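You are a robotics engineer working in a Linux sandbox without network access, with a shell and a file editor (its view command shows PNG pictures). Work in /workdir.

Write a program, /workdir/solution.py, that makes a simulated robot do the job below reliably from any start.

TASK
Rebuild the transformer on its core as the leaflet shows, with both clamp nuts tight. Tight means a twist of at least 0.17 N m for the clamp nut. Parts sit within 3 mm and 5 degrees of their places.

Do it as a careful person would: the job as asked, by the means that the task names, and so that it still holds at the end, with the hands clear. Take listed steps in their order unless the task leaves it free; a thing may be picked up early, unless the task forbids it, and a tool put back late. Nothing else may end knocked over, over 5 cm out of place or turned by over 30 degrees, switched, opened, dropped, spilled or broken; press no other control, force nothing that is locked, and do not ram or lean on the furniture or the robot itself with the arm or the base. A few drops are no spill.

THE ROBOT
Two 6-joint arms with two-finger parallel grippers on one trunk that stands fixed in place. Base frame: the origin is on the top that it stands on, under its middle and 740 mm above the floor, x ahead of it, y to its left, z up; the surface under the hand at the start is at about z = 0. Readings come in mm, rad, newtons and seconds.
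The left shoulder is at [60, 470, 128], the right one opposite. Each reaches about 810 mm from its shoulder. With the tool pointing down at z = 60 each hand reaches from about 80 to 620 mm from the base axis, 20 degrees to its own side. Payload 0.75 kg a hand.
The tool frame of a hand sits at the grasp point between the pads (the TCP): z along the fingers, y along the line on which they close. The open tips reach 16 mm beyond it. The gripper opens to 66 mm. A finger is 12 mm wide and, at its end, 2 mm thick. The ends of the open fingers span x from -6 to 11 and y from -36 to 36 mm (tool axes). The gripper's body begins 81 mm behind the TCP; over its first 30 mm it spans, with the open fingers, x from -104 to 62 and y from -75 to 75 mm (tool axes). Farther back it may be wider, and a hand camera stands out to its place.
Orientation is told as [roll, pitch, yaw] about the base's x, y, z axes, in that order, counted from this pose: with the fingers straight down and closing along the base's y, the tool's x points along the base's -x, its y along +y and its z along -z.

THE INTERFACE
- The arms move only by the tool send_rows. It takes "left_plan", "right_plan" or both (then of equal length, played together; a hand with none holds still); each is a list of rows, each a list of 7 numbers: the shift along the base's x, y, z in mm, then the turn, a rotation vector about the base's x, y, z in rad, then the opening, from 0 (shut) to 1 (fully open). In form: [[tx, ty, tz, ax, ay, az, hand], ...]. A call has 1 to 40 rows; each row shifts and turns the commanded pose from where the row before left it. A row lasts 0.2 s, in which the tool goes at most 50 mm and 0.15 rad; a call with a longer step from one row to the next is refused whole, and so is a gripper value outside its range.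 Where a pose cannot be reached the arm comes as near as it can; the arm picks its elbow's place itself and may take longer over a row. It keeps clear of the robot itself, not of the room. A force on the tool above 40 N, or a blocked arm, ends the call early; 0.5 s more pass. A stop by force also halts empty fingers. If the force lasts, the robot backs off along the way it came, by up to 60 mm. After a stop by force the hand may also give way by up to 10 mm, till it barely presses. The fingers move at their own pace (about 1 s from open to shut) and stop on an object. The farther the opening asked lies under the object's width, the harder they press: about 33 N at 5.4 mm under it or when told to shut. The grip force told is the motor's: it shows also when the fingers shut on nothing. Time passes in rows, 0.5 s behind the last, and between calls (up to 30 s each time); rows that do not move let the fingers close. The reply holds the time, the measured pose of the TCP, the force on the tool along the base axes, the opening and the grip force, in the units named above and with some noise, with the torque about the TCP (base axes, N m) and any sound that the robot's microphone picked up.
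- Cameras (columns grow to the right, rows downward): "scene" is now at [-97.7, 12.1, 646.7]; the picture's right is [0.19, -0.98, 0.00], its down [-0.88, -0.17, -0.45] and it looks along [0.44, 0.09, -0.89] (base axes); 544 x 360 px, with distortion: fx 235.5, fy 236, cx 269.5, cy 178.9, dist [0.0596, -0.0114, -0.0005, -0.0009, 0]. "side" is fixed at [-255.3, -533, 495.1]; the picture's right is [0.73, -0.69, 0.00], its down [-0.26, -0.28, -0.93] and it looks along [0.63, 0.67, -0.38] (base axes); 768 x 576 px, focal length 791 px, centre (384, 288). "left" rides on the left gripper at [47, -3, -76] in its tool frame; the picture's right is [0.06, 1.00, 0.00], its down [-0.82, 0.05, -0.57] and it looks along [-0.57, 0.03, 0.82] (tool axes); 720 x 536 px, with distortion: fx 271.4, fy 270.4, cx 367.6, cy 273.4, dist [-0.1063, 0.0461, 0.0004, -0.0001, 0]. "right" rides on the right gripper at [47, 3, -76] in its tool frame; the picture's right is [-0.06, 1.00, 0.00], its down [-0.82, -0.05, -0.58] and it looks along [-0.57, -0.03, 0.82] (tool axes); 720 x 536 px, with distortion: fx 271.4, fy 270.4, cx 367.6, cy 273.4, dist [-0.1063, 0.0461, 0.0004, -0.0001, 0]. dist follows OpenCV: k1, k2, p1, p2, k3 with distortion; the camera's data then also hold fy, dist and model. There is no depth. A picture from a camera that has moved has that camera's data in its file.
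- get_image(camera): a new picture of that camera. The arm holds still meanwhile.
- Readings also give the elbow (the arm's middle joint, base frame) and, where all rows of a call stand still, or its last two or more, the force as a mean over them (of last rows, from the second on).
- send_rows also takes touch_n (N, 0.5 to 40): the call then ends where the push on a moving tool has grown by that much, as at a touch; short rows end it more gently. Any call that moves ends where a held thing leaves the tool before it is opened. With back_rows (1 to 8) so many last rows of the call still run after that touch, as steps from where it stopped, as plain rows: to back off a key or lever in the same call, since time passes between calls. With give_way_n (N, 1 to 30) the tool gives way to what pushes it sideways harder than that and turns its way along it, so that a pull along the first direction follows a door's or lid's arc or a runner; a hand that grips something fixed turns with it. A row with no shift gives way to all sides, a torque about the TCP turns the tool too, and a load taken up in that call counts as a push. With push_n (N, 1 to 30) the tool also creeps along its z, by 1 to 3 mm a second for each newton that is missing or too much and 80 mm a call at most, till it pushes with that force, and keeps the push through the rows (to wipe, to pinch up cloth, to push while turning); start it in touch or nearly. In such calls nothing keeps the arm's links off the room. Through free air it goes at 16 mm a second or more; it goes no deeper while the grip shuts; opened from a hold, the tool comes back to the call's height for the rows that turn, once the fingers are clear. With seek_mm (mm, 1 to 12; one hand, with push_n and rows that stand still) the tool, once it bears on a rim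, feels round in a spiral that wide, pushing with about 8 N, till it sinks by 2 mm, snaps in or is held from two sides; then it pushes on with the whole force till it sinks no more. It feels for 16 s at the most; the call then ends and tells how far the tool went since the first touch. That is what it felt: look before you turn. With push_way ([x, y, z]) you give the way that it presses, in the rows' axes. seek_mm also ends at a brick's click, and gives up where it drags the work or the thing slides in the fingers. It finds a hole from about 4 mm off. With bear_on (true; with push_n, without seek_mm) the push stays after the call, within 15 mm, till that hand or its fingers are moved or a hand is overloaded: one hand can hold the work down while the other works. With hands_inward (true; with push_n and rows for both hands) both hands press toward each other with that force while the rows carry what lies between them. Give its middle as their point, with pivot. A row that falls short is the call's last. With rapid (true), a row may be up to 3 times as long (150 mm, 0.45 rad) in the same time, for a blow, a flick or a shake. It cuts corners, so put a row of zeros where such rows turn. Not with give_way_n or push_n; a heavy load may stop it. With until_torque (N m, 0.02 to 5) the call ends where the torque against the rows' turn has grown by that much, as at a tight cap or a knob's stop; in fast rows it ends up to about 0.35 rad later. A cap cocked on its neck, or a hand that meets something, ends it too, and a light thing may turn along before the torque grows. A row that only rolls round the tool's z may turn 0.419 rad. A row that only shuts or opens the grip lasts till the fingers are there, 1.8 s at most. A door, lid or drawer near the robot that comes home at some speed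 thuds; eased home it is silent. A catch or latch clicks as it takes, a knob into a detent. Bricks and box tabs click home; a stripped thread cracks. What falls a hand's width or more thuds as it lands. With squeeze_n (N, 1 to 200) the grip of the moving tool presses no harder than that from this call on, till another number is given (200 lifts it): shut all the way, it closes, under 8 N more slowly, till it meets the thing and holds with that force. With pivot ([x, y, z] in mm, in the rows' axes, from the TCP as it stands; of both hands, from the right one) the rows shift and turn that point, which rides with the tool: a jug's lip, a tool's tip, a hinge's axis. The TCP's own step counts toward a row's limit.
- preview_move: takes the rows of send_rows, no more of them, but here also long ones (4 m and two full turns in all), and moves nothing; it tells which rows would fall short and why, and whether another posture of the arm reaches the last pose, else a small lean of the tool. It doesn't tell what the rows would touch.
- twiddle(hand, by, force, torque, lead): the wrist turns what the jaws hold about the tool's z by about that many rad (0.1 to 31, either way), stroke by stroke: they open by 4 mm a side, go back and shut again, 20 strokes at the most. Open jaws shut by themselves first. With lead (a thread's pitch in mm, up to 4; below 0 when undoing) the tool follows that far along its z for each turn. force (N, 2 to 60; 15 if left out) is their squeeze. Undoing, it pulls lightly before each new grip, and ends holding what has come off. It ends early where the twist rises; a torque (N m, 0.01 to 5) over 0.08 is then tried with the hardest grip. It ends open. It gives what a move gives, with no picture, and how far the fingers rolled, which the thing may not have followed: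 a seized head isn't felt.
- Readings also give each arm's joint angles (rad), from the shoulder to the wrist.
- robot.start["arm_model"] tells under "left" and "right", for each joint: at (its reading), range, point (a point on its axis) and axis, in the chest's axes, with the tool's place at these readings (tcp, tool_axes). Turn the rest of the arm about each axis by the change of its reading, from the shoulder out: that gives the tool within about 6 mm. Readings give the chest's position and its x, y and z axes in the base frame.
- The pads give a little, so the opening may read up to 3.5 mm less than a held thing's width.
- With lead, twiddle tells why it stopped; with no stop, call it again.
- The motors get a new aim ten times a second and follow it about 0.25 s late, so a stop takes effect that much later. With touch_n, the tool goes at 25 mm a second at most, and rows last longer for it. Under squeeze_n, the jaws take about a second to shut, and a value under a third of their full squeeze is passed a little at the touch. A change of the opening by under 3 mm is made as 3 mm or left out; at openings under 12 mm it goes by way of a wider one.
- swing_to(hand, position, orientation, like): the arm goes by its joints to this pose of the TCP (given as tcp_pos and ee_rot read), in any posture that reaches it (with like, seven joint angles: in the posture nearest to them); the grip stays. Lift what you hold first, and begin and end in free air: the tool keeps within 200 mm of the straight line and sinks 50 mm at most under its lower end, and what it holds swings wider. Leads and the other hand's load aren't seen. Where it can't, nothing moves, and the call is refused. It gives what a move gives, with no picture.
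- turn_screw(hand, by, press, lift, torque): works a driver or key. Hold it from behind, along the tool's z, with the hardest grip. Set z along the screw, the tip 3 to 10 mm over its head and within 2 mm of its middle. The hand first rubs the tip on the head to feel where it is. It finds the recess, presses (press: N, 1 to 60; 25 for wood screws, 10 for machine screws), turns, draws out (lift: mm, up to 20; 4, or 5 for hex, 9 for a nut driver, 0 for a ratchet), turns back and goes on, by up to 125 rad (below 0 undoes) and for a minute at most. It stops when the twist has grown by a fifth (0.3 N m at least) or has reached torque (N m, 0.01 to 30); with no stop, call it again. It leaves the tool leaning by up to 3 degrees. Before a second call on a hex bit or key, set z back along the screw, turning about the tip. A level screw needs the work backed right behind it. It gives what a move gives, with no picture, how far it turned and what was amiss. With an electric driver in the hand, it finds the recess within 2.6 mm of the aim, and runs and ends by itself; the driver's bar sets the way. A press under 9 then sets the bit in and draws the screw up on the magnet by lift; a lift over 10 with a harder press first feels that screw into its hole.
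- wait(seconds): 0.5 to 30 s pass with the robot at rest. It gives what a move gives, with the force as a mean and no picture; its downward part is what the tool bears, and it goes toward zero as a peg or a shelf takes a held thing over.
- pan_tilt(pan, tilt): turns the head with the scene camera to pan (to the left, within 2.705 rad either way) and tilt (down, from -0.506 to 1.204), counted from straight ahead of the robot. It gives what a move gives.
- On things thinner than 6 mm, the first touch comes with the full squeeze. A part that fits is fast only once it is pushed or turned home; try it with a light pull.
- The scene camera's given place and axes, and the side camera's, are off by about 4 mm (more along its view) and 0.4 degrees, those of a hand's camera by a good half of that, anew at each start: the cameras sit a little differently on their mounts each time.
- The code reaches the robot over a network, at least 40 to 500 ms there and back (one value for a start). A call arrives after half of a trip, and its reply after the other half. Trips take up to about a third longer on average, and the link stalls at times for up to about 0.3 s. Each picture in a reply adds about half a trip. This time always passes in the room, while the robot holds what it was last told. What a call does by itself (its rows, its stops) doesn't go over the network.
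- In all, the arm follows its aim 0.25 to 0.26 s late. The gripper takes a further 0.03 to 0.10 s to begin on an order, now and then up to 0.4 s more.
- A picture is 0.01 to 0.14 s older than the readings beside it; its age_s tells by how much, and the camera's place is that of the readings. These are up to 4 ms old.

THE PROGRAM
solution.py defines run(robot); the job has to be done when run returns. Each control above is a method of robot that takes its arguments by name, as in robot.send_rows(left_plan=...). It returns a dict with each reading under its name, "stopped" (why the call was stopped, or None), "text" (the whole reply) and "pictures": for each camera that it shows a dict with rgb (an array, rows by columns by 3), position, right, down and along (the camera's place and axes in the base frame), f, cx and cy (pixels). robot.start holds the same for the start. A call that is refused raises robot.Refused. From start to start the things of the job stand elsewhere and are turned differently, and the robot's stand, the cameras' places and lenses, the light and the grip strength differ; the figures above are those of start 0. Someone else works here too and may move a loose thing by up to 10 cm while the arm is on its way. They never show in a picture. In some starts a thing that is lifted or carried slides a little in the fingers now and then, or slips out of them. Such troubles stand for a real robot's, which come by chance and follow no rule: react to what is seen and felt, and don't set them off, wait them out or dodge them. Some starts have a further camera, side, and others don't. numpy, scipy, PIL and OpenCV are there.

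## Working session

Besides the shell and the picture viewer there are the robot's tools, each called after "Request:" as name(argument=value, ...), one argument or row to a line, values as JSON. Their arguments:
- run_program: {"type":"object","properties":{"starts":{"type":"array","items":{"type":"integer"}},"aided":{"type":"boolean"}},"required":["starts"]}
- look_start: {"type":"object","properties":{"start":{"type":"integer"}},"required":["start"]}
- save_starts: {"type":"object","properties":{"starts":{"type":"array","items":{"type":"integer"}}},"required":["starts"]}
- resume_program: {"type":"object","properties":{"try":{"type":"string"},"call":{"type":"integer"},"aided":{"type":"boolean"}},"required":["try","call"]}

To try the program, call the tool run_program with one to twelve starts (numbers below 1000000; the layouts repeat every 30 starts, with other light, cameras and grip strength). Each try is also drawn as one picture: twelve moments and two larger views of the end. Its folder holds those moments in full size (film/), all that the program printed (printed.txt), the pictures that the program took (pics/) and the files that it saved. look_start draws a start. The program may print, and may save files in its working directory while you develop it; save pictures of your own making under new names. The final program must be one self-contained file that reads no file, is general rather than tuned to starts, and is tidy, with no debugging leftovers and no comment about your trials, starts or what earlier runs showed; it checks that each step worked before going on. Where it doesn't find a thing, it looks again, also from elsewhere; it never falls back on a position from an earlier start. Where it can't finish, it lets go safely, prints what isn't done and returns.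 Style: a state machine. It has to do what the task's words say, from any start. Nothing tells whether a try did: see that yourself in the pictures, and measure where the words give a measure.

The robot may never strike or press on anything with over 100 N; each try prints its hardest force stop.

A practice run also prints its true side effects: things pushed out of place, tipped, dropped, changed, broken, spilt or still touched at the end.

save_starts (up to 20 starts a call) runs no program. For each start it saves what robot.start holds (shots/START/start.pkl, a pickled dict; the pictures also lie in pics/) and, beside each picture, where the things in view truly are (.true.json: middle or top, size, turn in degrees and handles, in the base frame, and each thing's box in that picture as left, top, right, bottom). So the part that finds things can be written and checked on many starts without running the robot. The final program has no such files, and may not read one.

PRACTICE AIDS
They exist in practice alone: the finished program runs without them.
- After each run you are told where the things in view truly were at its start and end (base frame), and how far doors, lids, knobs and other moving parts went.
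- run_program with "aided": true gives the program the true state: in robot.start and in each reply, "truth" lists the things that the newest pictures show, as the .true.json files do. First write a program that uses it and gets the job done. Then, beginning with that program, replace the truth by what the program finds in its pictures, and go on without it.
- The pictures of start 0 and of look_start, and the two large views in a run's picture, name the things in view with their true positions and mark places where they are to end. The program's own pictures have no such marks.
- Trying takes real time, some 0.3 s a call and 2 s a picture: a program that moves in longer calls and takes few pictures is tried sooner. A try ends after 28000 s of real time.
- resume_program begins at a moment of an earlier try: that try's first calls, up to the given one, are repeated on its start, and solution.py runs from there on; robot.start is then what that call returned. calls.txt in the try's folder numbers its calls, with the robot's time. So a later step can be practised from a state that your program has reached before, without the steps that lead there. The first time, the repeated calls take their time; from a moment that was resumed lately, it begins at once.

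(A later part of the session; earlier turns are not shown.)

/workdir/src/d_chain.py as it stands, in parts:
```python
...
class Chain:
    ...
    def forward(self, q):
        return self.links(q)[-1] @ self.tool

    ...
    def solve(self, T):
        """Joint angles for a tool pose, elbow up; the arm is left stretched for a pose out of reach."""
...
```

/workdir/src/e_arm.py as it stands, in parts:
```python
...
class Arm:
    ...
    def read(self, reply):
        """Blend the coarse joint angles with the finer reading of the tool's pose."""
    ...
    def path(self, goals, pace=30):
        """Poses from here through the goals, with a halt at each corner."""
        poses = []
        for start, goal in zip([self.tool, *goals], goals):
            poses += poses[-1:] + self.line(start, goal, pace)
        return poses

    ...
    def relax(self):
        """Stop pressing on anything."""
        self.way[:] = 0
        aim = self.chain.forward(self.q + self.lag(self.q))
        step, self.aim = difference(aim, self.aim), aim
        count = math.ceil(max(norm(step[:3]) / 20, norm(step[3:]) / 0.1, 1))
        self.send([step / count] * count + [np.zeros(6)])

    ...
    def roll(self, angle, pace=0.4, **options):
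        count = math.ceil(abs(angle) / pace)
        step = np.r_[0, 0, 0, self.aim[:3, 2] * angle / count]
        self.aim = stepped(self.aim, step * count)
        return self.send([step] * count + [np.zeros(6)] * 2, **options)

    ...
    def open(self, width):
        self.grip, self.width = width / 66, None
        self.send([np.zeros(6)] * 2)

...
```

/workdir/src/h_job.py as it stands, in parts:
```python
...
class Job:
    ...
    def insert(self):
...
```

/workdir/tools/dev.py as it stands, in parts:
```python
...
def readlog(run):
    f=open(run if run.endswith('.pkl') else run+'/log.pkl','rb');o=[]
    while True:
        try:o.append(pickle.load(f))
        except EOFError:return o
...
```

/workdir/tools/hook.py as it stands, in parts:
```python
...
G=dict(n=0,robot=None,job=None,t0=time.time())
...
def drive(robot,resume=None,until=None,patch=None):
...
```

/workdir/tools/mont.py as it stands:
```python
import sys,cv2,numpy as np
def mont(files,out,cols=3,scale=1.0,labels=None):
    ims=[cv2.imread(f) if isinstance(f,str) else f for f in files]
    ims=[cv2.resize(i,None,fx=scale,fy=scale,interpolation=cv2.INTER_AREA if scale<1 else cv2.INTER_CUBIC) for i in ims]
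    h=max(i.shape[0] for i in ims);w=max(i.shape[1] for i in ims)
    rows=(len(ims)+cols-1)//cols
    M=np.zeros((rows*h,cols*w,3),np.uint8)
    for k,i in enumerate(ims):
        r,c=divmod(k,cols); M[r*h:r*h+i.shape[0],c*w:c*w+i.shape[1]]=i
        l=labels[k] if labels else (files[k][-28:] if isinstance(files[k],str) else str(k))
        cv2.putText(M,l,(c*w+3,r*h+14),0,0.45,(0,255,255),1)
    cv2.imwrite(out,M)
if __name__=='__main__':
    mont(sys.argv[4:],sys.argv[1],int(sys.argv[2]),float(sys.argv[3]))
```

```bash
cd /workdir && sed -n 1,175p runs/016_start23/printed.txt | cut -c1-150
```

```text
    v001 c0 fingers s0.88 n49 chi4 [ 2.  -1.1  3.9 -0.  -0.1 -0. ]
    v002 c0 fingers s0.91 n49 chi1 [ 0.9  1.1 -0.5  0.1 -0.  -0. ]
== SURVEY call 0 1s 
    move [280 451 230] err [-8.6  2.4 -3.4  0.1 -1.8  0.2] F [7 0 3] 
    move [ 280 -451  230] err [-2.1  0.1 -0.3 -0.  -0.4 -0.1] F [5 0 2] 
== PLAN call 3 10s 
== CALIBRATE call 3 10s 
    move [244 -63 180] err [ 1.9  1.   0.2 -0.2 -0.   0.1] F [-4 -8 -3] 
    v003 c5 core s0.73 n735 chi1 [-2.6  2.5  0.6  0.8  1.4 -5.2]
    v004 c5 taped winding s0.82 n237 chi3 [-8.7 -5.7 -0.5  0.1  0.  -6.6]
    v005 c5 taped winding s0.32 n245 chi2 [-8.8 -5.8 -0.2  0.1  0.  -1.7]
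    move [251 -44 165] err [ 0.7 -0.3 -0.7  0.  -0.4  0.1] F [-4 -8 -2] 
    v006 c7 core s0.74 n474 chi0 [-0.4 -0.1  0.3  0.   0.  -0.1]
    v007 c7 taped winding s0.00 n0 chi0 [0. 0. 0. 0. 0. 0.]
    v008 c7 taped winding s0.00 n0 chi0 [0. 0. 0. 0. 0. 0.]
    move [251 -44 165] err [-2.1 -2.   1.3  0.2  0.7 -0.1] F [-1 -2  0] 
    v009 c9 core s0.78 n770 chi1 [ 0.1  0.3  0.1 -0.  -0.2 -0.1]
    v010 c9 taped winding s0.83 n172 chi1 [-0.6  0.3 -0.6  0.1  0.1  0. ]
    v011 c9 taped winding s0.44 n193 chi0 [-0.5 -0.2 -0.5  0.1  0.1 -0. ]
    move [ 210 -135  165] err [ 2.5  1.9  0.3 -0.1 -0.4 -0. ] F [4 8 2] 
    v012 c11 core s0.72 n722 chi2 [ 1.6 -1.1 -0.1 -0.1 -0.1  0. ]
    v013 c11 taped winding s0.81 n228 chi0 [ 0.1  0.  -0.4  0.   0.1 -0. ]
    v014 c11 taped winding s0.37 n224 chi0 [-0.1  0.1 -0.1  0.   0.  -0. ]
== PLAN call 11 28s 
== CALIBRATE call 11 28s 
    move [ 280 -451  230] err [ 0.6  0.1  0.1  0.1 -0.2  0. ] F [-3  1 -3] 
    move [246  29 180] err [-0.2 -1.6 -1.1  0.2  0.2 -0.2] F [-6 11 -5] 
    v015 c14 core s0.73 n574 chi9 [11.2 -1.9 -3.1  0.7 -3.1  2.6]
    v016 c14 yoke s0.75 n152 chi1 [ 0.9  0.4 -0.5 -0.1  0.1  2.8]
    move [252  10 165] err [-2.   0.7  1.6  0.1  0.2 -0.1] F [-4 11 -3] 
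    v017 c16 core s0.73 n745 chi0 [ 0.2  0.4  0.1 -0.  -0.1  0.1]
    v018 c16 yoke s0.87 n47 chi0 [ 0.1  0.3  0.1  0.  -0.   0. ]
    move [251  11 165] err [ 0.6  0.6 -1.3 -0.7 -0.4  0.1] F [-6 12 -5] 
    v019 c18 core s0.65 n722 chi1 [ 0.  -0.6  0.2 -0.2 -0.  -0. ]
    v020 c18 yoke s0.80 n28 chi0 [ 0.1  0.   0.  -0.  -0.  -0. ]
    move [213 103 165] err [1.4 0.2 1.5 0.3 0.1 0.5] F [  4 -11   1] 
    v021 c20 core s0.77 n650 chi2 [-0.4 -0.6 -0.4 -0.1  0.   0. ]
    v022 c20 yoke s0.59 n210 chi1 [-0.5  0.5 -0.4  0.   0.1  0.1]
== PLAN call 20 46s 
== TAKE call 20 46s ('left', 'bare winding', array([303., 303.]), 'lean 0', 'seat', '0.0')
    move [303 303  87] err [ 0.   0.4  0.8  0.2 -0.1 -0.5] F [ 6 -5 -1] 
    v023 c22 bare winding s0.66 n229 chi2 [-5.  -0.8  0.3 -0.  -0.  -0.1]
    v024 c22 bare winding s0.31 n229 chi1 [-4.8 -1.  -0.2  0.   0.   0.2]
    move [298 303  47] err [-1.6 -1.9 -2.3  0.1  0.1 -0.2] F [ 1 -1  3] 
    v025 c24 bare winding s0.62 n235 chi2 [ 0.2  0.4  0.6 -0.  -0.1  0. ]
    move [298 303  41] err [-0.6  0.6  0.2 -0.  -0.2  0.2] F [1 0 4] 
    move [298 303  27] err [ 0.7  1.9  1.2 -0.1 -0.1  0. ] F [ 2 -1  4] 
    nudge True 2 calls [-0.08 -0.73  0.01] [-0.3 -0.4 -0.4]
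    closed 57.8 23.0
== ALIGN call 29 55s 
    move [262 -17 120] err [-0.6 -3.5  1.9 -0.5  0.1 -0.4] F [  7 -17  -2] 
    v026 c31 core s0.71 n339 chi1 [ 0.5 -0.1  0.2 -0.1 -0.1  0. ]
    v027 c31 bare winding s0.58 n220 chi0 [-0.   0.   0.2 -0.6 -0.2 -0.1]
    part vs seat [ 3.5 -1.2 72.1 -0.2  0.1  0.3]
    move [262 -17 108] err [-0.2  0.1 -3.3  0.3 -0.2 -0. ] F [-5 14 -4] 
    v028 c33 core s0.69 n288 chi1 [ 0.3  0.1  0.2 -0.  -0.1  0.1]
    v029 c33 bare winding s0.56 n224 chi0 [-0. -0. -0. -0.  0.  0.]
    part vs seat [-0.4 -0.1 65.3  0.3  0.2  0. ]
    move [262 -17 101] err [-1.6  1.1 -1.9  0.3  0.  -0.1] F [ 2 -2  2] 
    nudge True 3 calls [ 0.07 -0.11  0.52] [-0.4 -0.1  0.2]
    v030 c38 core s0.67 n289 chi1 [ 0.3  0.2  0.2 -0.  -0.   0.1]
    v031 c38 bare winding s0.56 n220 chi0 [-0.  -0.  -0.  -0.1 -0.1 -0.1]
    part vs seat [-0.4  0.2 50.9 -0.1 -0.3 -0.3]
    nudge True 0 calls [0.23 0.08 0.62] [-0.3 -0.   0.3]
== INSERT call 38 68s 
    dip 2.7 [ 0.6  0.7 48.2 -0.2 -0.8 -0.3] F [-2  6 -2]
    dip 1.3 [ 0.8  1.1 46.9 -0.2 -0.8 -0.3] F [ 1 -2  1]
    dip 0.3 [ 0.9  1.  46.5 -0.2 -0.8 -0.2] F [-1  5  2]
    dip 3.4 [ 0.8  0.5 43.1 -0.2 -1.   0. ] F [0 1 1]
    move [262 -17  79] err [ 0.5  0.7 -1.  -0.4 -0.1  0.3] F [  4 -11   0] 
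    move [262 -17  71] err [ 0.5  0.1  2.3  0.1 -0.2  0.2] F [  4 -15  -3] 
    move [262 -17  58] err [-1.1  0.1 -1.2  0.2 -0.1 -0.1] F [ 0 -1  2] 
    move [262 -17  49] err [-0.6 -0.1 -0.2 -0.1  0.  -0.2] F [ 1 -2  2] 
    move [262 -17  46] err [-0.2  0.4  0.3  0.2  0.1  0.1] F [ 1 -3  7] 
    dip 0.0 [-0.5 -0.1 -0.3 -0.1  0.2 -0.1] F [1 0 7]
    dip 0.0 [-0.5 -0.2 -0.3 -0.1  0.2 -0.1] F [ 0  0 11]
    dip 0.0 [-0.5 -0.2 -0.3 -0.1  0.2 -0.1] F [-2  5 10]
    move [263 -19  85] err [ 1.9 -1.5  3.1 -0.5 -0.4 -0.1] F [ 1  0 -6] 
== CHECK call 53 83s 
    v032 c54 core s0.73 n524 chi1 [ 0.3  0.3 -0.  -0.  -0.   0. ]
    v033 c54 bare winding s0.63 n99 chi0 [-0.2 -0.5  0.2  0.3  0.2 -0.1]
bare winding: [-0.5  0.4  0.2] mm, [ 0.1 -0.3 -0.1] degrees from its seat
== PLAN call 54 85s 
== TAKE call 54 85s ('right', 'shunt', array([ 298., -286.]), 'lean 0', 'seat', '0.0')
    move [280 451 230] err [ 0.8 -1.2  0.9  0.  -0.1  0.1] F [ 3 -1 -3] 
    move [ 298 -286   77] err [-0.5 -1.4  0.  -0.2  0.1  0.2] F [-4 -3  0] 
    v034 c57 shunt s0.75 n87 chi1 [ 2.6 -0.9 -0.  -0.  -0.  -0.9]
    move [ 301 -287   37] err [-2.1  0.5 -1.  -0.1  0.3 -0.3] F [0 0 4] 
    v035 c59 shunt s0.76 n91 chi0 [ 0.  0. -0.  0. -0. -0.]
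    move [ 301 -287   31] err [ 0.5  0.3 -0.1  0.1 -0.  -0.2] F [1 0 4] 
    move [ 301 -287   23] err [ 0.5  0.1 -0.4 -0.1 -0.3  0.2] F [0 1 3] 
    nudge True 1 calls [ 0.28  0.31 -0.37] [-0.1 -0.3  0.2]
    closed 39.1 23.3
== ALIGN call 63 95s 
    move [267 -40 117] err [ 1.8 -1.8  0.4 -0.3 -0.1 -0.1] F [0 1 2] 
    v036 c65 core s0.78 n500 chi1 [-0.1  0.2 -0.1 -0.1 -0.1 -0.1]
    v037 c65 shunt s0.69 n67 chi0 [-0.2  0.5  0.3  0.3 -0.   0.2]
    part vs seat [ 2.5  1.2 55.  -0.1 -0.6  0.3]
    move [267 -41 105] err [ 0.9 -0.1 -0.4 -0.   0.1 -0.2] F [0 0 3] 
    v038 c67 core s0.78 n501 chi1 [-0.3  0.2 -0.1 -0.1 -0.   0. ]
    v039 c67 shunt s0.62 n67 chi0 [-0.1 -0.1  0.1 -0.   0.  -0.1]
    part vs seat [ 0.   0.7 43.5 -0.   0.   0. ]
    move [267 -40  97] err [-1.  -0.5 -1.   0.1 -0.   0.2] F [0 0 2] 
    nudge True 7 calls [ 0.03 -0.17  0.05] [0.2 0.1 0.1]
    v040 c76 core s0.78 n503 chi0 [-0.1  0.2 -0.1 -0.   0.  -0. ]
    v041 c76 shunt s0.56 n67 chi0 [0.1 0.1 0.1 0.7 0.1 0. ]
    part vs seat [ 0.5 -0.3 32.6 -0.1 -0.5 -0. ]
    nudge True 0 calls [ 0.03 -0.17 -0.05] [-0.5  0.   0. ]
== INSERT call 76 111s 
    dip 1.4 [-0.5 -0.3 31.1  0.1 -0.2  0. ] F [-3 -3  2]
    dip 3.8 [-1.1 -0.2 27.4  0.4  0.1  0.1] F [-3 -7  0]
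    dip 3.0 [-1.5  0.6 24.4  0.8  0.5  0.1] F [-5 -7 -2]
    move [268 -40  76] err [-3.1 -1.  -2.3 -0.1  0.2  0.1] F [1 0 3] 
    move [268 -40  68] err [ 0.1 -0.1 -0.3 -0.5  0.1  0.2] F [0 0 3] 
    move [268 -40  61] err [ 1.3  0.1 -1.7  0.  -0.2  0. ] F [-1 -5  6] 
    dip 0.1 [ 0.4  1.3  1.6  0.1 -0.   0.1] F [-1 -3 12]
    dip 0.2 [0.5 1.2 1.4 0.2 0.  0.1] F [-4 -8 10]
    dip 0.6 [0.5 1.  0.8 0.2 0.  0.1] F [-2 -4 13]
    dip 0.9 [ 0.5  1.1 -0.1  0.1  0.2  0.1] F [-2 -3 15]
    dip 1.3 [ 0.7  1.  -1.4  0.2  0.3  0.1] F [-3 -6 16]
    move [266 -38 104] err [-0.   0.6  2.2  0.2 -0.   0. ] F [ 0  2 -5] 
== CHECK call 90 126s 
    v042 c91 core s0.81 n579 chi1 [-0.3 -0.   0.2 -0.   0.  -0. ]
    v043 c91 shunt s0.69 n49 chi0 [-0.1  0.9  0.1 -0.   0.  -0.2]
shunt: [ 0.9 -0.1  0.1] mm, [ 0.   0.  -0.2] degrees from its seat
== PLAN call 91 127s 
== TAKE call 91 127s ('right', 'shunt', array([416., -96.]), 'lean 0', 'seat', '0.0')
    move [416 -96  77] err [-1.2  0.2 -2.5 -0.2  0.3 -0.2] F [0 1 4] 
    v044 c93 shunt s0.79 n87 chi0 [ 1.5  1.   0.   0.  -0.   0.8]
    move [417 -95  37] err [-0.3  0.4  2.6  0.5 -0.4  0.2] F [-3 -5  2] 
    v045 c95 shunt s0.70 n91 chi0 [-0.1  0.2  0.1  0.   0.  -0.1]
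    move [417 -95  31] err [-1.8 -0.8  0.5 -0.1  0.3 -0.1] F [10 10 -2] 
    move [417 -95  31] err [ 1.1 -0.   0.7 -0.  -0.3 -0. ] F [ 5  6 -3] 
    move [417 -95  23] err [ 0.9  0.9 -0.7 -0.2  0.3  0. ] F [0 1 4] 
    nudge True 1 calls [-0.02 -0.38 -0.86] [-0.2  0.6  0.1]
    closed 39.1 23.2
== ALIGN call 100 135s 
    move [256   6 117] err [ 4.9 -0.5 -2.6 -0.3 -0.1 -0.3] F [ -5 -11  -3] 
    v046 c102 core s0.72 n353 chi0 [-0.  -0.   0.2 -0.   0.  -0. ]
    v047 c102 shunt s0.75 n70 chi0 [ 0.1 -0.8  0.3 -0.2 -0.  -0.1]
    part vs seat [ 0.9  4.8 57.7  0.1 -0.1  0.2]
    move [256   7 105] err [-2.2  1.  -0.2  0.1  0.1  0.3] F [0 1 2] 
    v048 c104 core s0.74 n363 chi0 [ 0.1 -0.1  0.  -0.  -0.   0. ]
    v049 c104 shunt s0.68 n71 chi0 [ 0.4  0.1  0.2  0.3  0.1 -0.1]
    part vs seat [-1.4 -2.3 43.5  0.  -0.3 -0.4]
    move [256   7  97] err [-1.9 -0.3  0.1 -0.2  0.   0.1] F [0 1 3] 
    nudge True 9 calls [-0.06  0.49  0.74] [ 0.4 -0.1 -0.3]
    v050 c115 core s0.72 n360 chi0 [ 0.1  0.2  0.1  0.  -0.  -0. ]
    v051 c115 shunt s0.59 n69 chi0 [-0.1 -0.   0.1  0.5  0.1 -0. ]
    part vs seat [-0.4  0.  31.7  0.2 -0.1  0.3]
    nudge True 3 calls [-0.22  0.56  0.11] [-0.1 -0.2 -0.3]
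== INSERT call 118 154s 
    dip 1.6 [-0.7  0.2 30.8  0.2  0.2  0.2] F [ -4 -11  -1]
    dip 1.5 [-0.   0.4 29.3  0.2  0.2  0.2] F [-2 -3  1]
    dip 3.2 [-0.6  0.8 26.1  0.6  0.6  0.2] F [ 0 -2  2]
    dip 1.5 [ 0.   0.  24.6  0.5  0.5  0.2] F [ 0 -2  3]
    move [256   8  76] err [-1.6 -0.4 -1.5  0.  -0.   0.2] F [ 6 10  0] 
    move [256   8  68] err [-0.4 -0.2 -0.  -0.3  0.1  0.2] F [1 0 3] 
    move [256   8  61] err [-0.2 -0.2 -1.6 -0.1  0.1 -0.2] F [-2 -9  4] 
    dip 0.2 [ 0.2 -0.4  1.5 -0.1 -0.1  0.2] F [ 1  1 11]
    dip 0.1 [ 0.2 -0.4  1.4 -0.1 -0.1  0.2] F [ 0 -4 10]
    dip 0.6 [ 0.3 -0.4  0.8 -0.2 -0.1  0.2] F [ 2  2 14]
    dip 0.4 [ 0.4 -0.4  0.4 -0.   0.1  0.2] F [ 1 -2 14]
    dip 0.3 [ 0.6 -0.4  0.1 -0.   0.   0.2] F [-2 -6 14]
    dip 1.3 [ 0.8 -0.3 -1.2  0.1  0.1  0.2] F [-3 -8 14]
    move [256  10 104] err [ 0.2  1.1  4.2  0.6 -0.1  0. ] F [ 1  2 -6] 
== CHECK call 134 173s 
    v052 c135 core s0.77 n443 chi0 [-0.   0.2 -0.1 -0.  -0.  -0. ]
    v053 c135 shunt s0.66 n50 chi0 [ 0.2  1.   0.2 -0.   0.  -0. ]
shunt: [ 0.9 -0.4  0.2] mm, [ 0.  0. -0.] degrees from its seat
== PLAN call 135 174s 
== TAKE call 135 174s ('right', 'taped winding', array([ 389., -183.]), 'lean 0', 'seat', '0.0')
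    move [ 389 -183   87] err [-1.8 -2.4 -2.1 -0.1  0.6 -0.2] F [1 0 3] 
    v054 c137 taped winding s0.74 n228 chi2 [-1.1  0.1 -0.3 -0.   0.1 -0.1]
    v055 c137 taped winding s0.34 n227 chi2 [-1.   0.  -0.3 -0.   0.1 -0.1]
```

View /workdir/runs/016_start23/film.png

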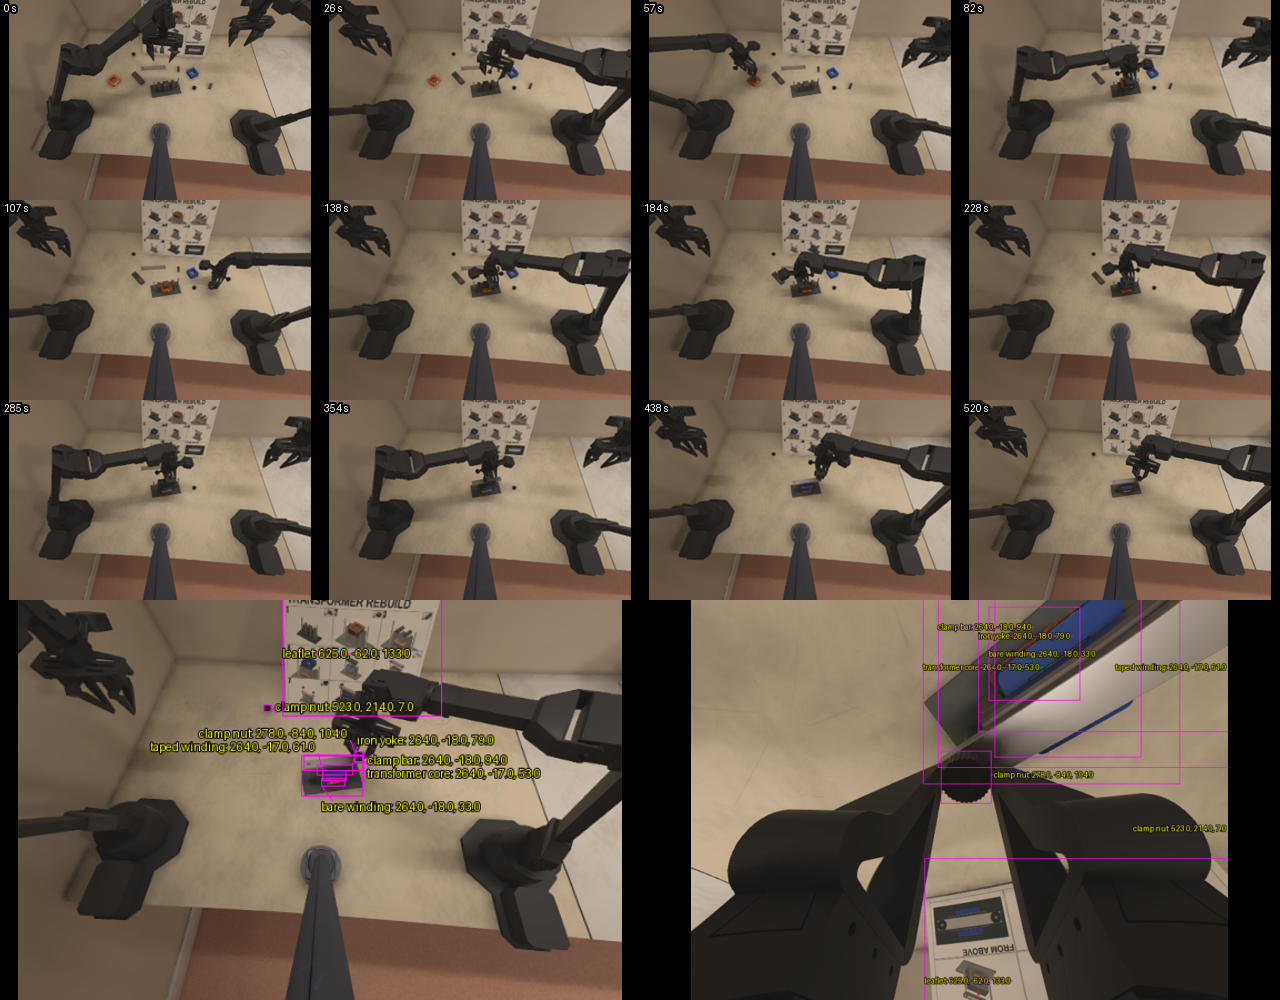

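```bash
cd /workdir && sed -n '176,$p' runs/016_start23/printed.txt | grep -v "move \[" | grep -v "^    v.* core" | cut -c1-130 | head -125
```

```text
    v056 c139 taped winding s0.74 n237 chi2 [-0.6 -0.  -0.5 -0.   0.1 -0.1]
    nudge True 5 calls [0.26 0.32 0.75] [ 0.2 -0.  -0.2]
    closed 57.5 22.9
== ALIGN call 147 186s 
    v058 c149 taped winding s0.68 n221 chi0 [ 0.   0.4  0.4  0.4  0.2 -0. ]
    part vs seat [ 1.1 -0.4 49.2  0.3 -0.5  0.1]
    v060 c151 taped winding s0.67 n221 chi0 [-0. -0. -0. -0.  0.  0.]
    part vs seat [-1.8 -1.  32.3 -0.  -0.  -0.2]
    nudge False 14 calls [-1.   -0.39 -0.88] [-0.2  0.2  0.2]
    v062 c167 taped winding s0.65 n221 chi0 [-0.  -0.   0.   0.   0.1  0.1]
    part vs seat [ 0.5 -1.2 24.5 -0.1 -0.2 -0.1]
    nudge True 9 calls [-0.01  0.18  0.5 ] [ 0.1 -0.   0. ]
== INSERT call 176 216s 
    dip 0.4 [ 1.9 -1.2 22.6 -0.2 -0.4 -0.1] F [0 1 1]
    dip 2.2 [ 1.  -1.1 20.4 -0.  -0.  -0.1] F [-5 -8 -3]
    dip 1.5 [ 1.  -1.1 18.8  0.1  0.1 -0.1] F [-1 -5  0]
    dip 3.8 [ 0.8 -0.5 15.   0.6  0.6 -0.3] F [-3 -7 -2]
    dip -0.1 [ 0.3 -0.1 -0.2 -0.1 -0.2 -0.4] F [-1 -1  5]
    dip -0.0 [ 0.3 -0.2 -0.2 -0.2 -0.3 -0.3] F [-4 -7  5]
    dip 0.0 [ 0.2 -0.2 -0.2 -0.2 -0.2 -0.3] F [0 0 9]
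== CHECK call 189 232s 
    v064 c190 taped winding s0.82 n198 chi0 [ 0.3  0.8 -0.2 -0.  -0.  -0.3]
taped winding: [ 0.7 -0.5 -0.2] mm, [-0.   0.  -0.3] degrees from its seat
== PLAN call 190 233s 
== TAKE call 190 233s ('left', 'yoke', array([328., 157.]), 'lean 0', 'seat', '0.0')
    v065 c193 yoke s0.38 n169 chi2 [-0.7  0.6  0.3  0.   0.   0.1]
    v066 c195 yoke s0.52 n170 chi2 [ 0.5  0.3  0.4 -0.  -0.   0.1]
    nudge True 1 calls [-0.53 -0.16 -0.18] [-0.2 -0.2 -0.1]
    closed 31.7 23.6
== ALIGN call 199 244s 
    v068 c201 yoke s0.81 n151 chi0 [-0.   0.1  1.1  0.1  0.   0.1]
    part vs seat [ 4.1 -1.2 22.   0.1 -0.4  0.6]
    v070 c203 yoke s0.83 n151 chi0 [ 0.   0.  -0.   0.1 -0.1  0. ]
    part vs seat [ 1.5 -0.2 16.  -0.1 -0.3 -0.1]
    nudge True 5 calls [-0.05  0.15  0.58] [-0.4 -0.2  0.1]
    v072 c210 yoke s0.79 n151 chi0 [-0.   0.   0.  -0.1  0.   0. ]
    part vs seat [-0.9 -0.   2.9  0.1 -0.3 -0.1]
    nudge False 14 calls [-0.69 -0.51  0.92] [-0.7 -0.3 -0.1]
== INSERT call 224 269s 
    dip 1.3 [ 1.1 -0.2  1.3  0.2 -1.  -0.1] F [ 2 -5 -2]
    dip 0.1 [ 1.2 -0.2  1.2  0.2 -1.  -0.1] F [-1  5 -4]
    dip 0.2 [ 1.  -0.2  1.   0.2 -0.9 -0.1] F [-2  8 -2]
    dip 0.9 [ 0.9 -0.2  0.1  0.2 -1.1 -0.1] F [-6 14  0]
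    dip 0.1 [ 0.9 -0.1  0.   0.3 -1.2 -0.1] F [-5 13  2]
    dip 0.0 [ 0.9 -0.1  0.   0.3 -1.2 -0.1] F [-3  7  8]
    dip 0.1 [ 0.5 -0.2 -0.1  0.2 -1.2 -0.1] F [-5 14  8]
    dip -0.0 [ 0.5 -0.2 -0.1  0.3 -1.2 -0.1] F [ 0 -1 14]
    dip 0.0 [ 0.4 -0.2 -0.1  0.2 -1.3 -0.1] F [-6 13 12]
    dip -0.0 [ 0.4 -0.3 -0.1  0.2 -1.3 -0. ] F [-4  8 16]
== CHECK call 237 285s 
    v074 c238 yoke s0.80 n170 chi0 [ 0.5 -0.6  0.4  0.   0.1  0. ]
yoke: [-0.7 -0.4  0.4] mm, [ 0.1 -0.   0. ] degrees from its seat
== PLAN call 238 286s 
== TAKE call 238 287s ('left', 'clamp bar', array([417.,  67.]), 'lean 0', 'seat', '0.2')
    v075 c240 clamp bar s0.75 n261 chi1 [ 1.8  0.8  0.2 -0.1 -0.  -0.9]
    v076 c242 clamp bar s0.78 n241 chi1 [ 0.4 -0.4  0.2 -0.1 -0.   0.1]
    nudge True 1 calls [-0.22  0.57 -1.1 ] [ 0.  -0.   0.2]
    closed 23.3 23.0
== ALIGN call 246 295s 
    v078 c248 clamp bar s0.78 n206 chi0 [-0.3  0.8  0.6 -0.  -0.1  0.2]
    part vs seat [ 3.4  3.1 41.9  0.  -0.5  0.1]
    v080 c250 clamp bar s0.79 n203 chi0 [-0.1  0.6  0.1 -0.2 -0.1 -0. ]
    part vs seat [ 1.6 -1.8 35.7 -0.2  0.6  0.1]
    nudge True 6 calls [-0.41  0.17  0.46] [-0.7 -0.2  0.2]
    v082 c258 clamp bar s0.81 n204 chi0 [ 0.  -0.1 -0.   0.1 -0.   0. ]
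    part vs seat [-0.3 -0.4 22.4  0.  -0.8 -0.2]
    nudge True 0 calls [-0.39  0.04  0.45] [-0.8 -0.2  0.2]
== INSERT call 258 310s 
    dip 4.7 [ 0.7 -0.4 17.7  0.1 -1.4 -0.1] F [-5 12 -3]
    dip 0.2 [ 0.7 -0.4 17.6  0.1 -1.4 -0.1] F [-2  4  0]
    dip 4.1 [ 0.4 -0.4 13.4  0.1 -1.7 -0.2] F [-5 10 -2]
    dip 1.1 [-0.9 -0.7 -0.3  0.1 -0.3  0. ] F [ 1 -4  6]
    dip 0.1 [-1.  -0.7 -0.4  0.  -0.3  0. ] F [-3  7  4]
    dip -0.0 [-1.  -0.8 -0.3  0.1 -0.6 -0. ] F [-7 16  1]
    dip 0.0 [-1.  -0.8 -0.4  0.1 -0.6 -0. ] F [-5  8  9]
== CHECK call 269 325s 
    v084 c270 clamp bar s0.85 n242 chi2 [ 0.9 -1.  -1.1 -0.5 -0.   0.1]
clamp bar: [-1.2 -0.7 -1.1] mm, [0.1 0.4 0.1] degrees from its seat
== PLAN call 270 327s 
== TAKE call 270 327s ('right', 'nut', array([ 280., -189.]), 'lean 0', 'seat', '0.0')
    v085 c273 nut s0.56 n65 chi0 [ 1.2  0.   0.1  0.  -0.  -0. ]
    v086 c275 nut s0.54 n74 chi0 [-0.1 -0.1  0.2  0.  -0.   0.1]
    nudge True 1 calls [-0.59  0.1  -0.83] [-0.1  0.   0.4]
    closed 23.1 22.4
== ALIGN call 279 337s 
    v088 c281 nut s0.55 n55 chi1 [ 0.  -0.5 -0.2  0.8 -1.3  0. ]
    part vs seat [-0.7  0.9 35.2 -1.6 -0.5  0.2]
    v090 c283 nut s0.56 n54 chi0 [-0.1 -0.1  0.4  0.2 -0.4  0. ]
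    part vs seat [ 0.5 -0.8 24.7 -0.7 -0.2 -0.2]
    nudge True 1 calls [ 0.01  0.13 -1.  ] [ 0.3 -0.3 -0.3]
    v092 c286 nut s0.60 n54 chi0 [ 0.2 -0.2  0.2  0.   0.3 -0. ]
    part vs seat [-0.6 -0.1 13.9  0.7  0.2  0.3]
    nudge True 4 calls [-0.23  0.12 -0.39] [ 0.2 -0.4 -0.1]
== INSERT call 290 354s 
    dip 2.2 [ 0.1  0.5 11.   0.8  0.2  0.1] F [-4 -5  0]
    dip 0.1 [ 0.2  0.5 10.9  0.8  0.2  0.1] F [ 0 -1  3]
    dip 2.7 [-0.5  0.2  8.2  0.9  0.5  0.1] F [-4 -6  1]
    dip 0.1 [-0.5  0.2  8.1  0.9  0.5  0. ] F [0 0 8]
    dip 0.0 [-0.5  0.2  8.1  0.9  0.5  0.1] F [-1 -2  8]
    dip 0.8 [-0.2  0.2  7.3  1.2  0.8  0. ] F [-3 -5 10]
    dip 0.3 [-0.1  0.2  7.   1.1  0.7  0. ] F [-2 -3 14]
    dip 3.5 [ 0.3 -0.1  3.6  1.4  1.   0.1] F [-2 -4 12]
== RUN_NUT call 298 368s 
    roll [2.97] {'until_torque': 0.1} False at 2.80 [278.2 -83.7 116.2] F [-3 -8 10] T [-0.01, 0.01, 0.02] op 23.1 
    roll [-5.6] {} False at -2.80 [278.5 -82.1 116.8] F [-2 -3  0] T [-0.07, -0.03, -0.01] op 39.9 
    v093 c303 nut s0.43 n80 chi4 [-0.9 -1.9  3.6  0.   0.   0. ]
    nudge True 5 calls [ 0.34 -0.04 -0.39] [  5.2   2.6 135.2]
    closed 23.3 22.6
    roll [5.6] {'until_torque': 0.1} False at 2.80 [277.1 -85.5 122.4] F [0 0 0] T [0.05, -0.17, 0.02] op 23.3 
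    roll [-5.6] {} False at -2.80 [276.4 -84.5 121.5] F [-2 -6 -2] T [0.18, -0.1, -0.01] op 40.3 
    v094 c314 nut s0.74 n80 chi5 [0.6 2.3 3.7 0.  0.  0. ]
    nudge True 5 calls [-0.03 -0.02  0.26] [  3.8   1.8 135. ]
    closed 23.1 23.0
    roll [5.6] {'until_torque': 0.1} False at 2.80 [277.  -80.2 128.1] F [-1  0 -4] T [0.29, -0.08, 0.03] op 22.9 
    roll [-5.6] {} False at -2.80 [276.7 -79.7 127.5] F [-3 -4 -3] T [0.17, -0.2, 0.03] op 39.5 
    v095 c325 nut s0.75 n79 chi0 [ 0.  -0.4 -0.2  0.   0.   0. ]
    nudge True 9 calls [ 0.71 -0.41 -1.12] [  3.    1.4 134.6]
    closed 23.1 23.1
    roll [5.61] {'until_torque': 0.1} False at 2.80 [277.  -83.2 125.2] F [-4 -5  1] T [0.12, -0.14, 0.07] op 23.1 
    roll [-5.6] {} False at -2.80 [276.8 -81.6 124.7] F [-1 -4 -1] T [0.05, -0.1, 0.01] op 39.9 
    v096 c340 nut s0.77 n79 chi0 [ 0.2 -0.1  0.5  0.   0.   0. ]
    nudge True 2 calls [-0.5  -0.05 -0.19] [  3.    1.3 134.7]
    closed 23.3 23.3
    roll [5.6] {'until_torque': 0.1} False at 2.79 [276.8 -82.7 123.7] F [-1 -1  0] T [0.16, 0.05, 0.03] op 23.1 
    roll [-5.59] {} False at -2.80 [276.4 -81.2 123.6] F [-1 -2  1] T [0.08, -0.03, -0.02] op 40.1 
```

```bash
cd /workdir && ls runs/016_start23/ck2[79]* && tail -2 runs/016_start23/calls.txt && cat > solution.py <<'EOF'
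import sys; sys.path.insert(0,'/workdir/tools')
from hook import *
def run(robot):
    job=drive(robot,resume='016_start23/ck298_RUN_NUT',until=lambda j:True);r=G['robot']
    a=job.trip.arm;a.read(robot.start);a.aim=a.chain.forward(a.q)
    def tr():
        t=r.get_image(camera='right')['truth'];print('   truth',[(x['name'][-3:],x['centre'],x['yaw'],x['tilt']) for x in t if x['name'][-3:] in('nut','ore','bar') and x['centre'][2]>20])
    tr();a.relax()
    for k in range(16):
        a.roll(0.06);print('      lead %.3f'%(a.chain.solve(a.aim)[5]-a.q[5]))
        if k%2:tr()
    a.relax();a.open(40);tr()
EOF
```

```text
runs/016_start23/ck270_TAKE.pkl
runs/016_start23/ck279_ALIGN.pkl
runs/016_start23/ck290_INSERT.pkl
runs/016_start23/ck298_RUN_NUT.pkl
runs/016_start23/ck29_ALIGN.pkl
367 515.2 s send_rows
368 519.8 s send_rows
```

Request:
resume_program(
  try="016_start23",
  call=368,
  aided=true,
)

```text
start 23: the program ran to its end; ended at 545 s after 29 calls; force stops 0; side effects: none; picture: runs/017_start23/film.png
truly, at the start (base frame, mm): transformer core middle [264.0, -16.0, 53.0], turned 104.0 degrees; bare winding middle [302.0, 304.0, 10.0], turned -35.0 degrees; taped winding middle [390.0, -182.0, 10.0], turned -149.0 degrees; iron yoke middle [331.0, 158.0, 8.0], turned -136.0 degrees; clamp bar middle [421.0, 69.0, 5.0], turned -81.0 degrees; small iron shunt middle [420.0, -94.0, 5.0], turned 91.0 degrees; small iron shunt middle [304.0, -286.0, 5.0], turned -113.0 degrees; clamp nut middle [523.0, 214.0, 7.0], turned 136.0 degrees; clamp nut middle [283.0, -188.0, 7.0], turned -140.0 degrees; leaflet middle [625.0, -62.0, 133.0], turned -91.0 degrees
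truly, at the end (base frame, mm): transformer core middle [264.0, -17.0, 53.0], turned 103.0 degrees; bare winding middle [264.0, -18.0, 33.0], turned -77.0 degrees; taped winding middle [264.0, -17.0, 61.0], turned -78.0 degrees; iron yoke middle [264.0, -18.0, 79.0], turned -77.0 degrees; clamp bar middle [264.0, -18.0, 94.0], turned -77.0 degrees; small iron shunt middle [259.0, 7.0, 47.0], turned 103.0 degrees; small iron shunt middle [269.0, -40.0, 47.0], turned -77.0 degrees; clamp nut middle [523.0, 214.0, 7.0], turned 136.0 degrees; clamp nut middle [279.0, -84.0, 103.0], turned 35.0 degrees; leaflet middle [625.0, -62.0, 133.0], turned -91.0 degrees
-9] T [0.11, -0.13, 0.09] op 23.1 
      lead 0.013
   truth [('ore', [264.0, -17.0, 53.0], 103.0, 0), ('bar', [264.0, -18.0, 94.0], -77.0, 2), ('nut', [279.0, -84.0, 104.0], 74.0, 0)]
    roll [0.06] {} False at 1.76 [276.6 -84.  121.8] F [-2 -4 -7] T [0.02, -0.06, 0.09] op 23.1 
      lead 0.010
    roll [0.06] {} False at 1.81 [276.6 -84.1 121.8] F [-2 -4 -8] T [0.07, -0.02, 0.08] op 23.1 
      lead 0.014
   truth [('ore', [264.0, -17.0, 53.0], 103.0, 0), ('bar', [264.0, -18.0, 94.0], -77.0, 2), ('nut', [279.0, -84.0, 103.0], 67.0, 0)]
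    roll [0.06] {} False at 1.87 [276.5 -84.1 121.9] F [-2 -4 -8] T [-0.01, -0.03, 0.1] op 23.1 
      lead 0.013
    roll [0.06] {} False at 1.93 [276.5 -84.  121.9] F [ 0  0 -7] T [-0.17, 0.06, 0.08] op 23.1 
      lead 0.016
   truth [('ore', [264.0, -17.0, 53.0], 103.0, 0), ('bar', [264.0, -18.0, 94.0], -77.0, 3), ('nut', [279.0, -84.0, 103.0], 61.0, 0)]
    roll [0.06] {} False at 1.99 [276.6 -84.1 121.9] F [ 0  0 -6] T [-0.17, 0.08, 0.08] op 23.1 
      lead 0.015
    roll [0.06] {} False at 2.05 [276.6 -83.8 122.7] F [ -6 -10 -12] T [0.26, -0.02, 0.03] op 23.1 
      lead 0.016
   truth [('ore', [264.0, -17.0, 53.0], 103.0, 0), ('bar', [264.0, -18.0, 94.0], -77.0, 3), ('nut', [279.0, -84.0, 103.0], 55.0, 0)]
    roll [0.06] {} False at 2.12 [276.6 -83.7 122.8] F [ -5  -9 -12] T [0.21, -0.03, 0.04] op 23.1 
      lead 0.008
    roll [0.06] {} False at 2.17 [276.5 -83.7 123. ] F [ -6 -11 -12] T [0.24, -0.08, 0.03] op 23.1 
      lead 0.012
   truth [('ore', [264.0, -17.0, 53.0], 103.0, 0), ('bar', [264.0, -18.0, 94.0], -77.0, 3), ('nut', [279.0, -84.0, 103.0], 49.0, 0)]
    roll [0.06] {} False at 2.23 [276.6 -83.6 123.1] F [ -4  -8 -11] T [0.14, -0.12, 0.07] op 23.1 
      lead 0.012
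    roll [0.06] {} False at 2.30 [276.6 -83.6 123.1] F [ -4  -7 -11] T [0.2, -0.04, 0.03] op 23.1 
      lead 0.006
   truth [('ore', [264.0, -17.0, 53.0], 103.0, 0), ('bar', [264.0, -18.0, 94.0], -77.0, 3), ('nut', [279.0, -84.0, 103.0], 42.0, 0)]
    roll [0.06] {} False at 2.36 [276.6 -83.6 123.1] F [ -4  -8 -11] T [0.24, -0.03, 0.06] op 23.1 
      lead 0.009
    roll [0.06] {} False at 2.42 [276.6 -83.5 123.1] F [-5 -7 -8] T [0.2, -0.01, 0.03] op 23.1 
      lead 0.004
   truth [('ore', [264.0, -17.0, 53.0], 103.0, 0), ('bar', [264.0, -18.0, 94.0], -77.0, 3), ('nut', [279.0, -84.0, 103.0], 35.0, 0)]
   truth [('ore', [264.0, -17.0, 53.0], 103.0, 0), ('bar', [264.0, -18.0, 94.0], -77.0, 3), ('nut', [279.0, -84.0, 103.0], 35.0, 0)]
```

```bash
cd /workdir && head -8 runs/017_start23/printed.txt | cut -c1-160; python - <<'EOF'
import sys; sys.path.insert(0,'tools')
from lib import *
L=readlog('runs/016_start23')
for k,a,r in L[-3:]:
    print(k,len(a.get('right_plan',[])),r['stopped'],r['right_tcp_pos'],r['right_force'],r['right_wrist_torque'],r['t'])
print(L[-1][2]['text'][:900])
L=readlog('runs/017_start23')
for k,a,r in L[:5]:
    if k=='send_rows':print(np.round(a['right_plan'],3).tolist(),r['right_tcp_pos'],r['right_force'])
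EOF
```

```text
   truth [('ore', [264.0, -17.0, 53.0], 103.0, 0), ('bar', [264.0, -18.0, 94.0], -77.0, 2), ('nut', [278.0, -84.0, 104.0], 86.0, 0)]
    roll [0.06] {} False at 1.50 [277.  -84.1 121.6] F [ -5  -9 -11] T [0.25, -0.11, 0.06] op 23.1 
      lead 0.023
    roll [0.06] {} False at 1.57 [277.  -84.1 121.6] F [-1 -2 -7] T [0.0, 0.06, 0.07] op 23.1 
      lead 0.019
   truth [('ore', [264.0, -17.0, 53.0], 103.0, 0), ('bar', [264.0, -18.0, 94.0], -77.0, 2), ('nut', [279.0, -84.0, 104.0], 81.0, 0)]
    roll [0.06] {} False at 1.63 [276.7 -84.1 121.8] F [ -4  -8 -11] T [0.31, -0.09, 0.0] op 23.1 
      lead 0.018
send_rows 2 None [278.2, -81.4, 122.8] [-1.8, -2.2, -0.9] [0.24, -0.06, -0.02] 513.8
send_rows 2 None [278.5, -81.6, 122.7] [0.2, -1.1, 1.7] [-0.08, -0.07, -0.03] 515.2
send_rows 17 stopped in row 12 (right hand): the torque grew by the amount asked; the commanded pose is now the measured one [277.6, -82.9, 121.4] [-1.0, -1.6, 0.2] [0.18, -0.19, -0.09] 519.8
t: 519.8
left_tcp_pos: [281.9, 456.9, 231.4]
left_ee_rot: [0.045, -0.03, 0.031]
left_force: [0.2, 0.0, -0.5]
left_wrist_torque: [0.01, -0.01, 0.03]
left_opening: 42.4
left_finger_force: 0.0
left_joint angles: [0.103, -0.469, 0.0, 2.012, -0.049, 1.576, 0.133]
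left_elbow: [-22.1, 478.2, 422.9]
right_tcp_pos: [277.6, -82.9, 121.4]
right_ee_rot: [-0.028, 0.029, -0.427]
right_force: [-1.0, -1.6, 0.2]
right_wrist_torque: [0.18, -0.19, -0.09]
right_opening: 23.1
right_finger_force: 23.0
right_joint angles: [1.045, 0.347, 0.0, 1.456, 0.028, 1.37, 1.466]
right_elbow: [138.9, -333.1, 390.1]
right joints allow a turn about the tool's z of: [1.571, -4.363]
chest position: [-0.1, -0.1, 128.1]
chest axes: [[1.0, 0.0, 0.0], [0.0, 1.0, 0.0], [0.0, 0.0, 1.0]]
head pan, tilt: [0.054, 1.14]
stopped in row 12 (right hand): the torque grew by the amount asked; the commanded pose is now the measured one
[[2.016, 3.484, 10.644, 0.025, -0.015, 0.0, 0.0], [0.0, 0.0, 0.0, 0.0, 0.0, 0.0, 0.0]] [277.6, -82.9, 121.9] [-5.7, -8.6, -11.3]
[[0.0, 0.0, 0.0, -0.001, 0.001, -0.06, 0.0], [0.0, 0.0, 0.0, 0.0, 0.0, 0.0, 0.0], [0.0, 0.0, 0.0, 0.0, 0.0, 0.0, 0.0]] [277.7, -82.9, 122.0] [-4.8, -9.4, -10.8]
[[0.0, 0.0, 0.0, -0.001, 0.001, -0.06, 0.0], [0.0, 0.0, 0.0, 0.0, 0.0, 0.0, 0.0], [0.0, 0.0, 0.0, 0.0, 0.0, 0.0, 0.0]] [277.7, -82.9, 122.0] [-1.2, -2.2, -6.9]
```

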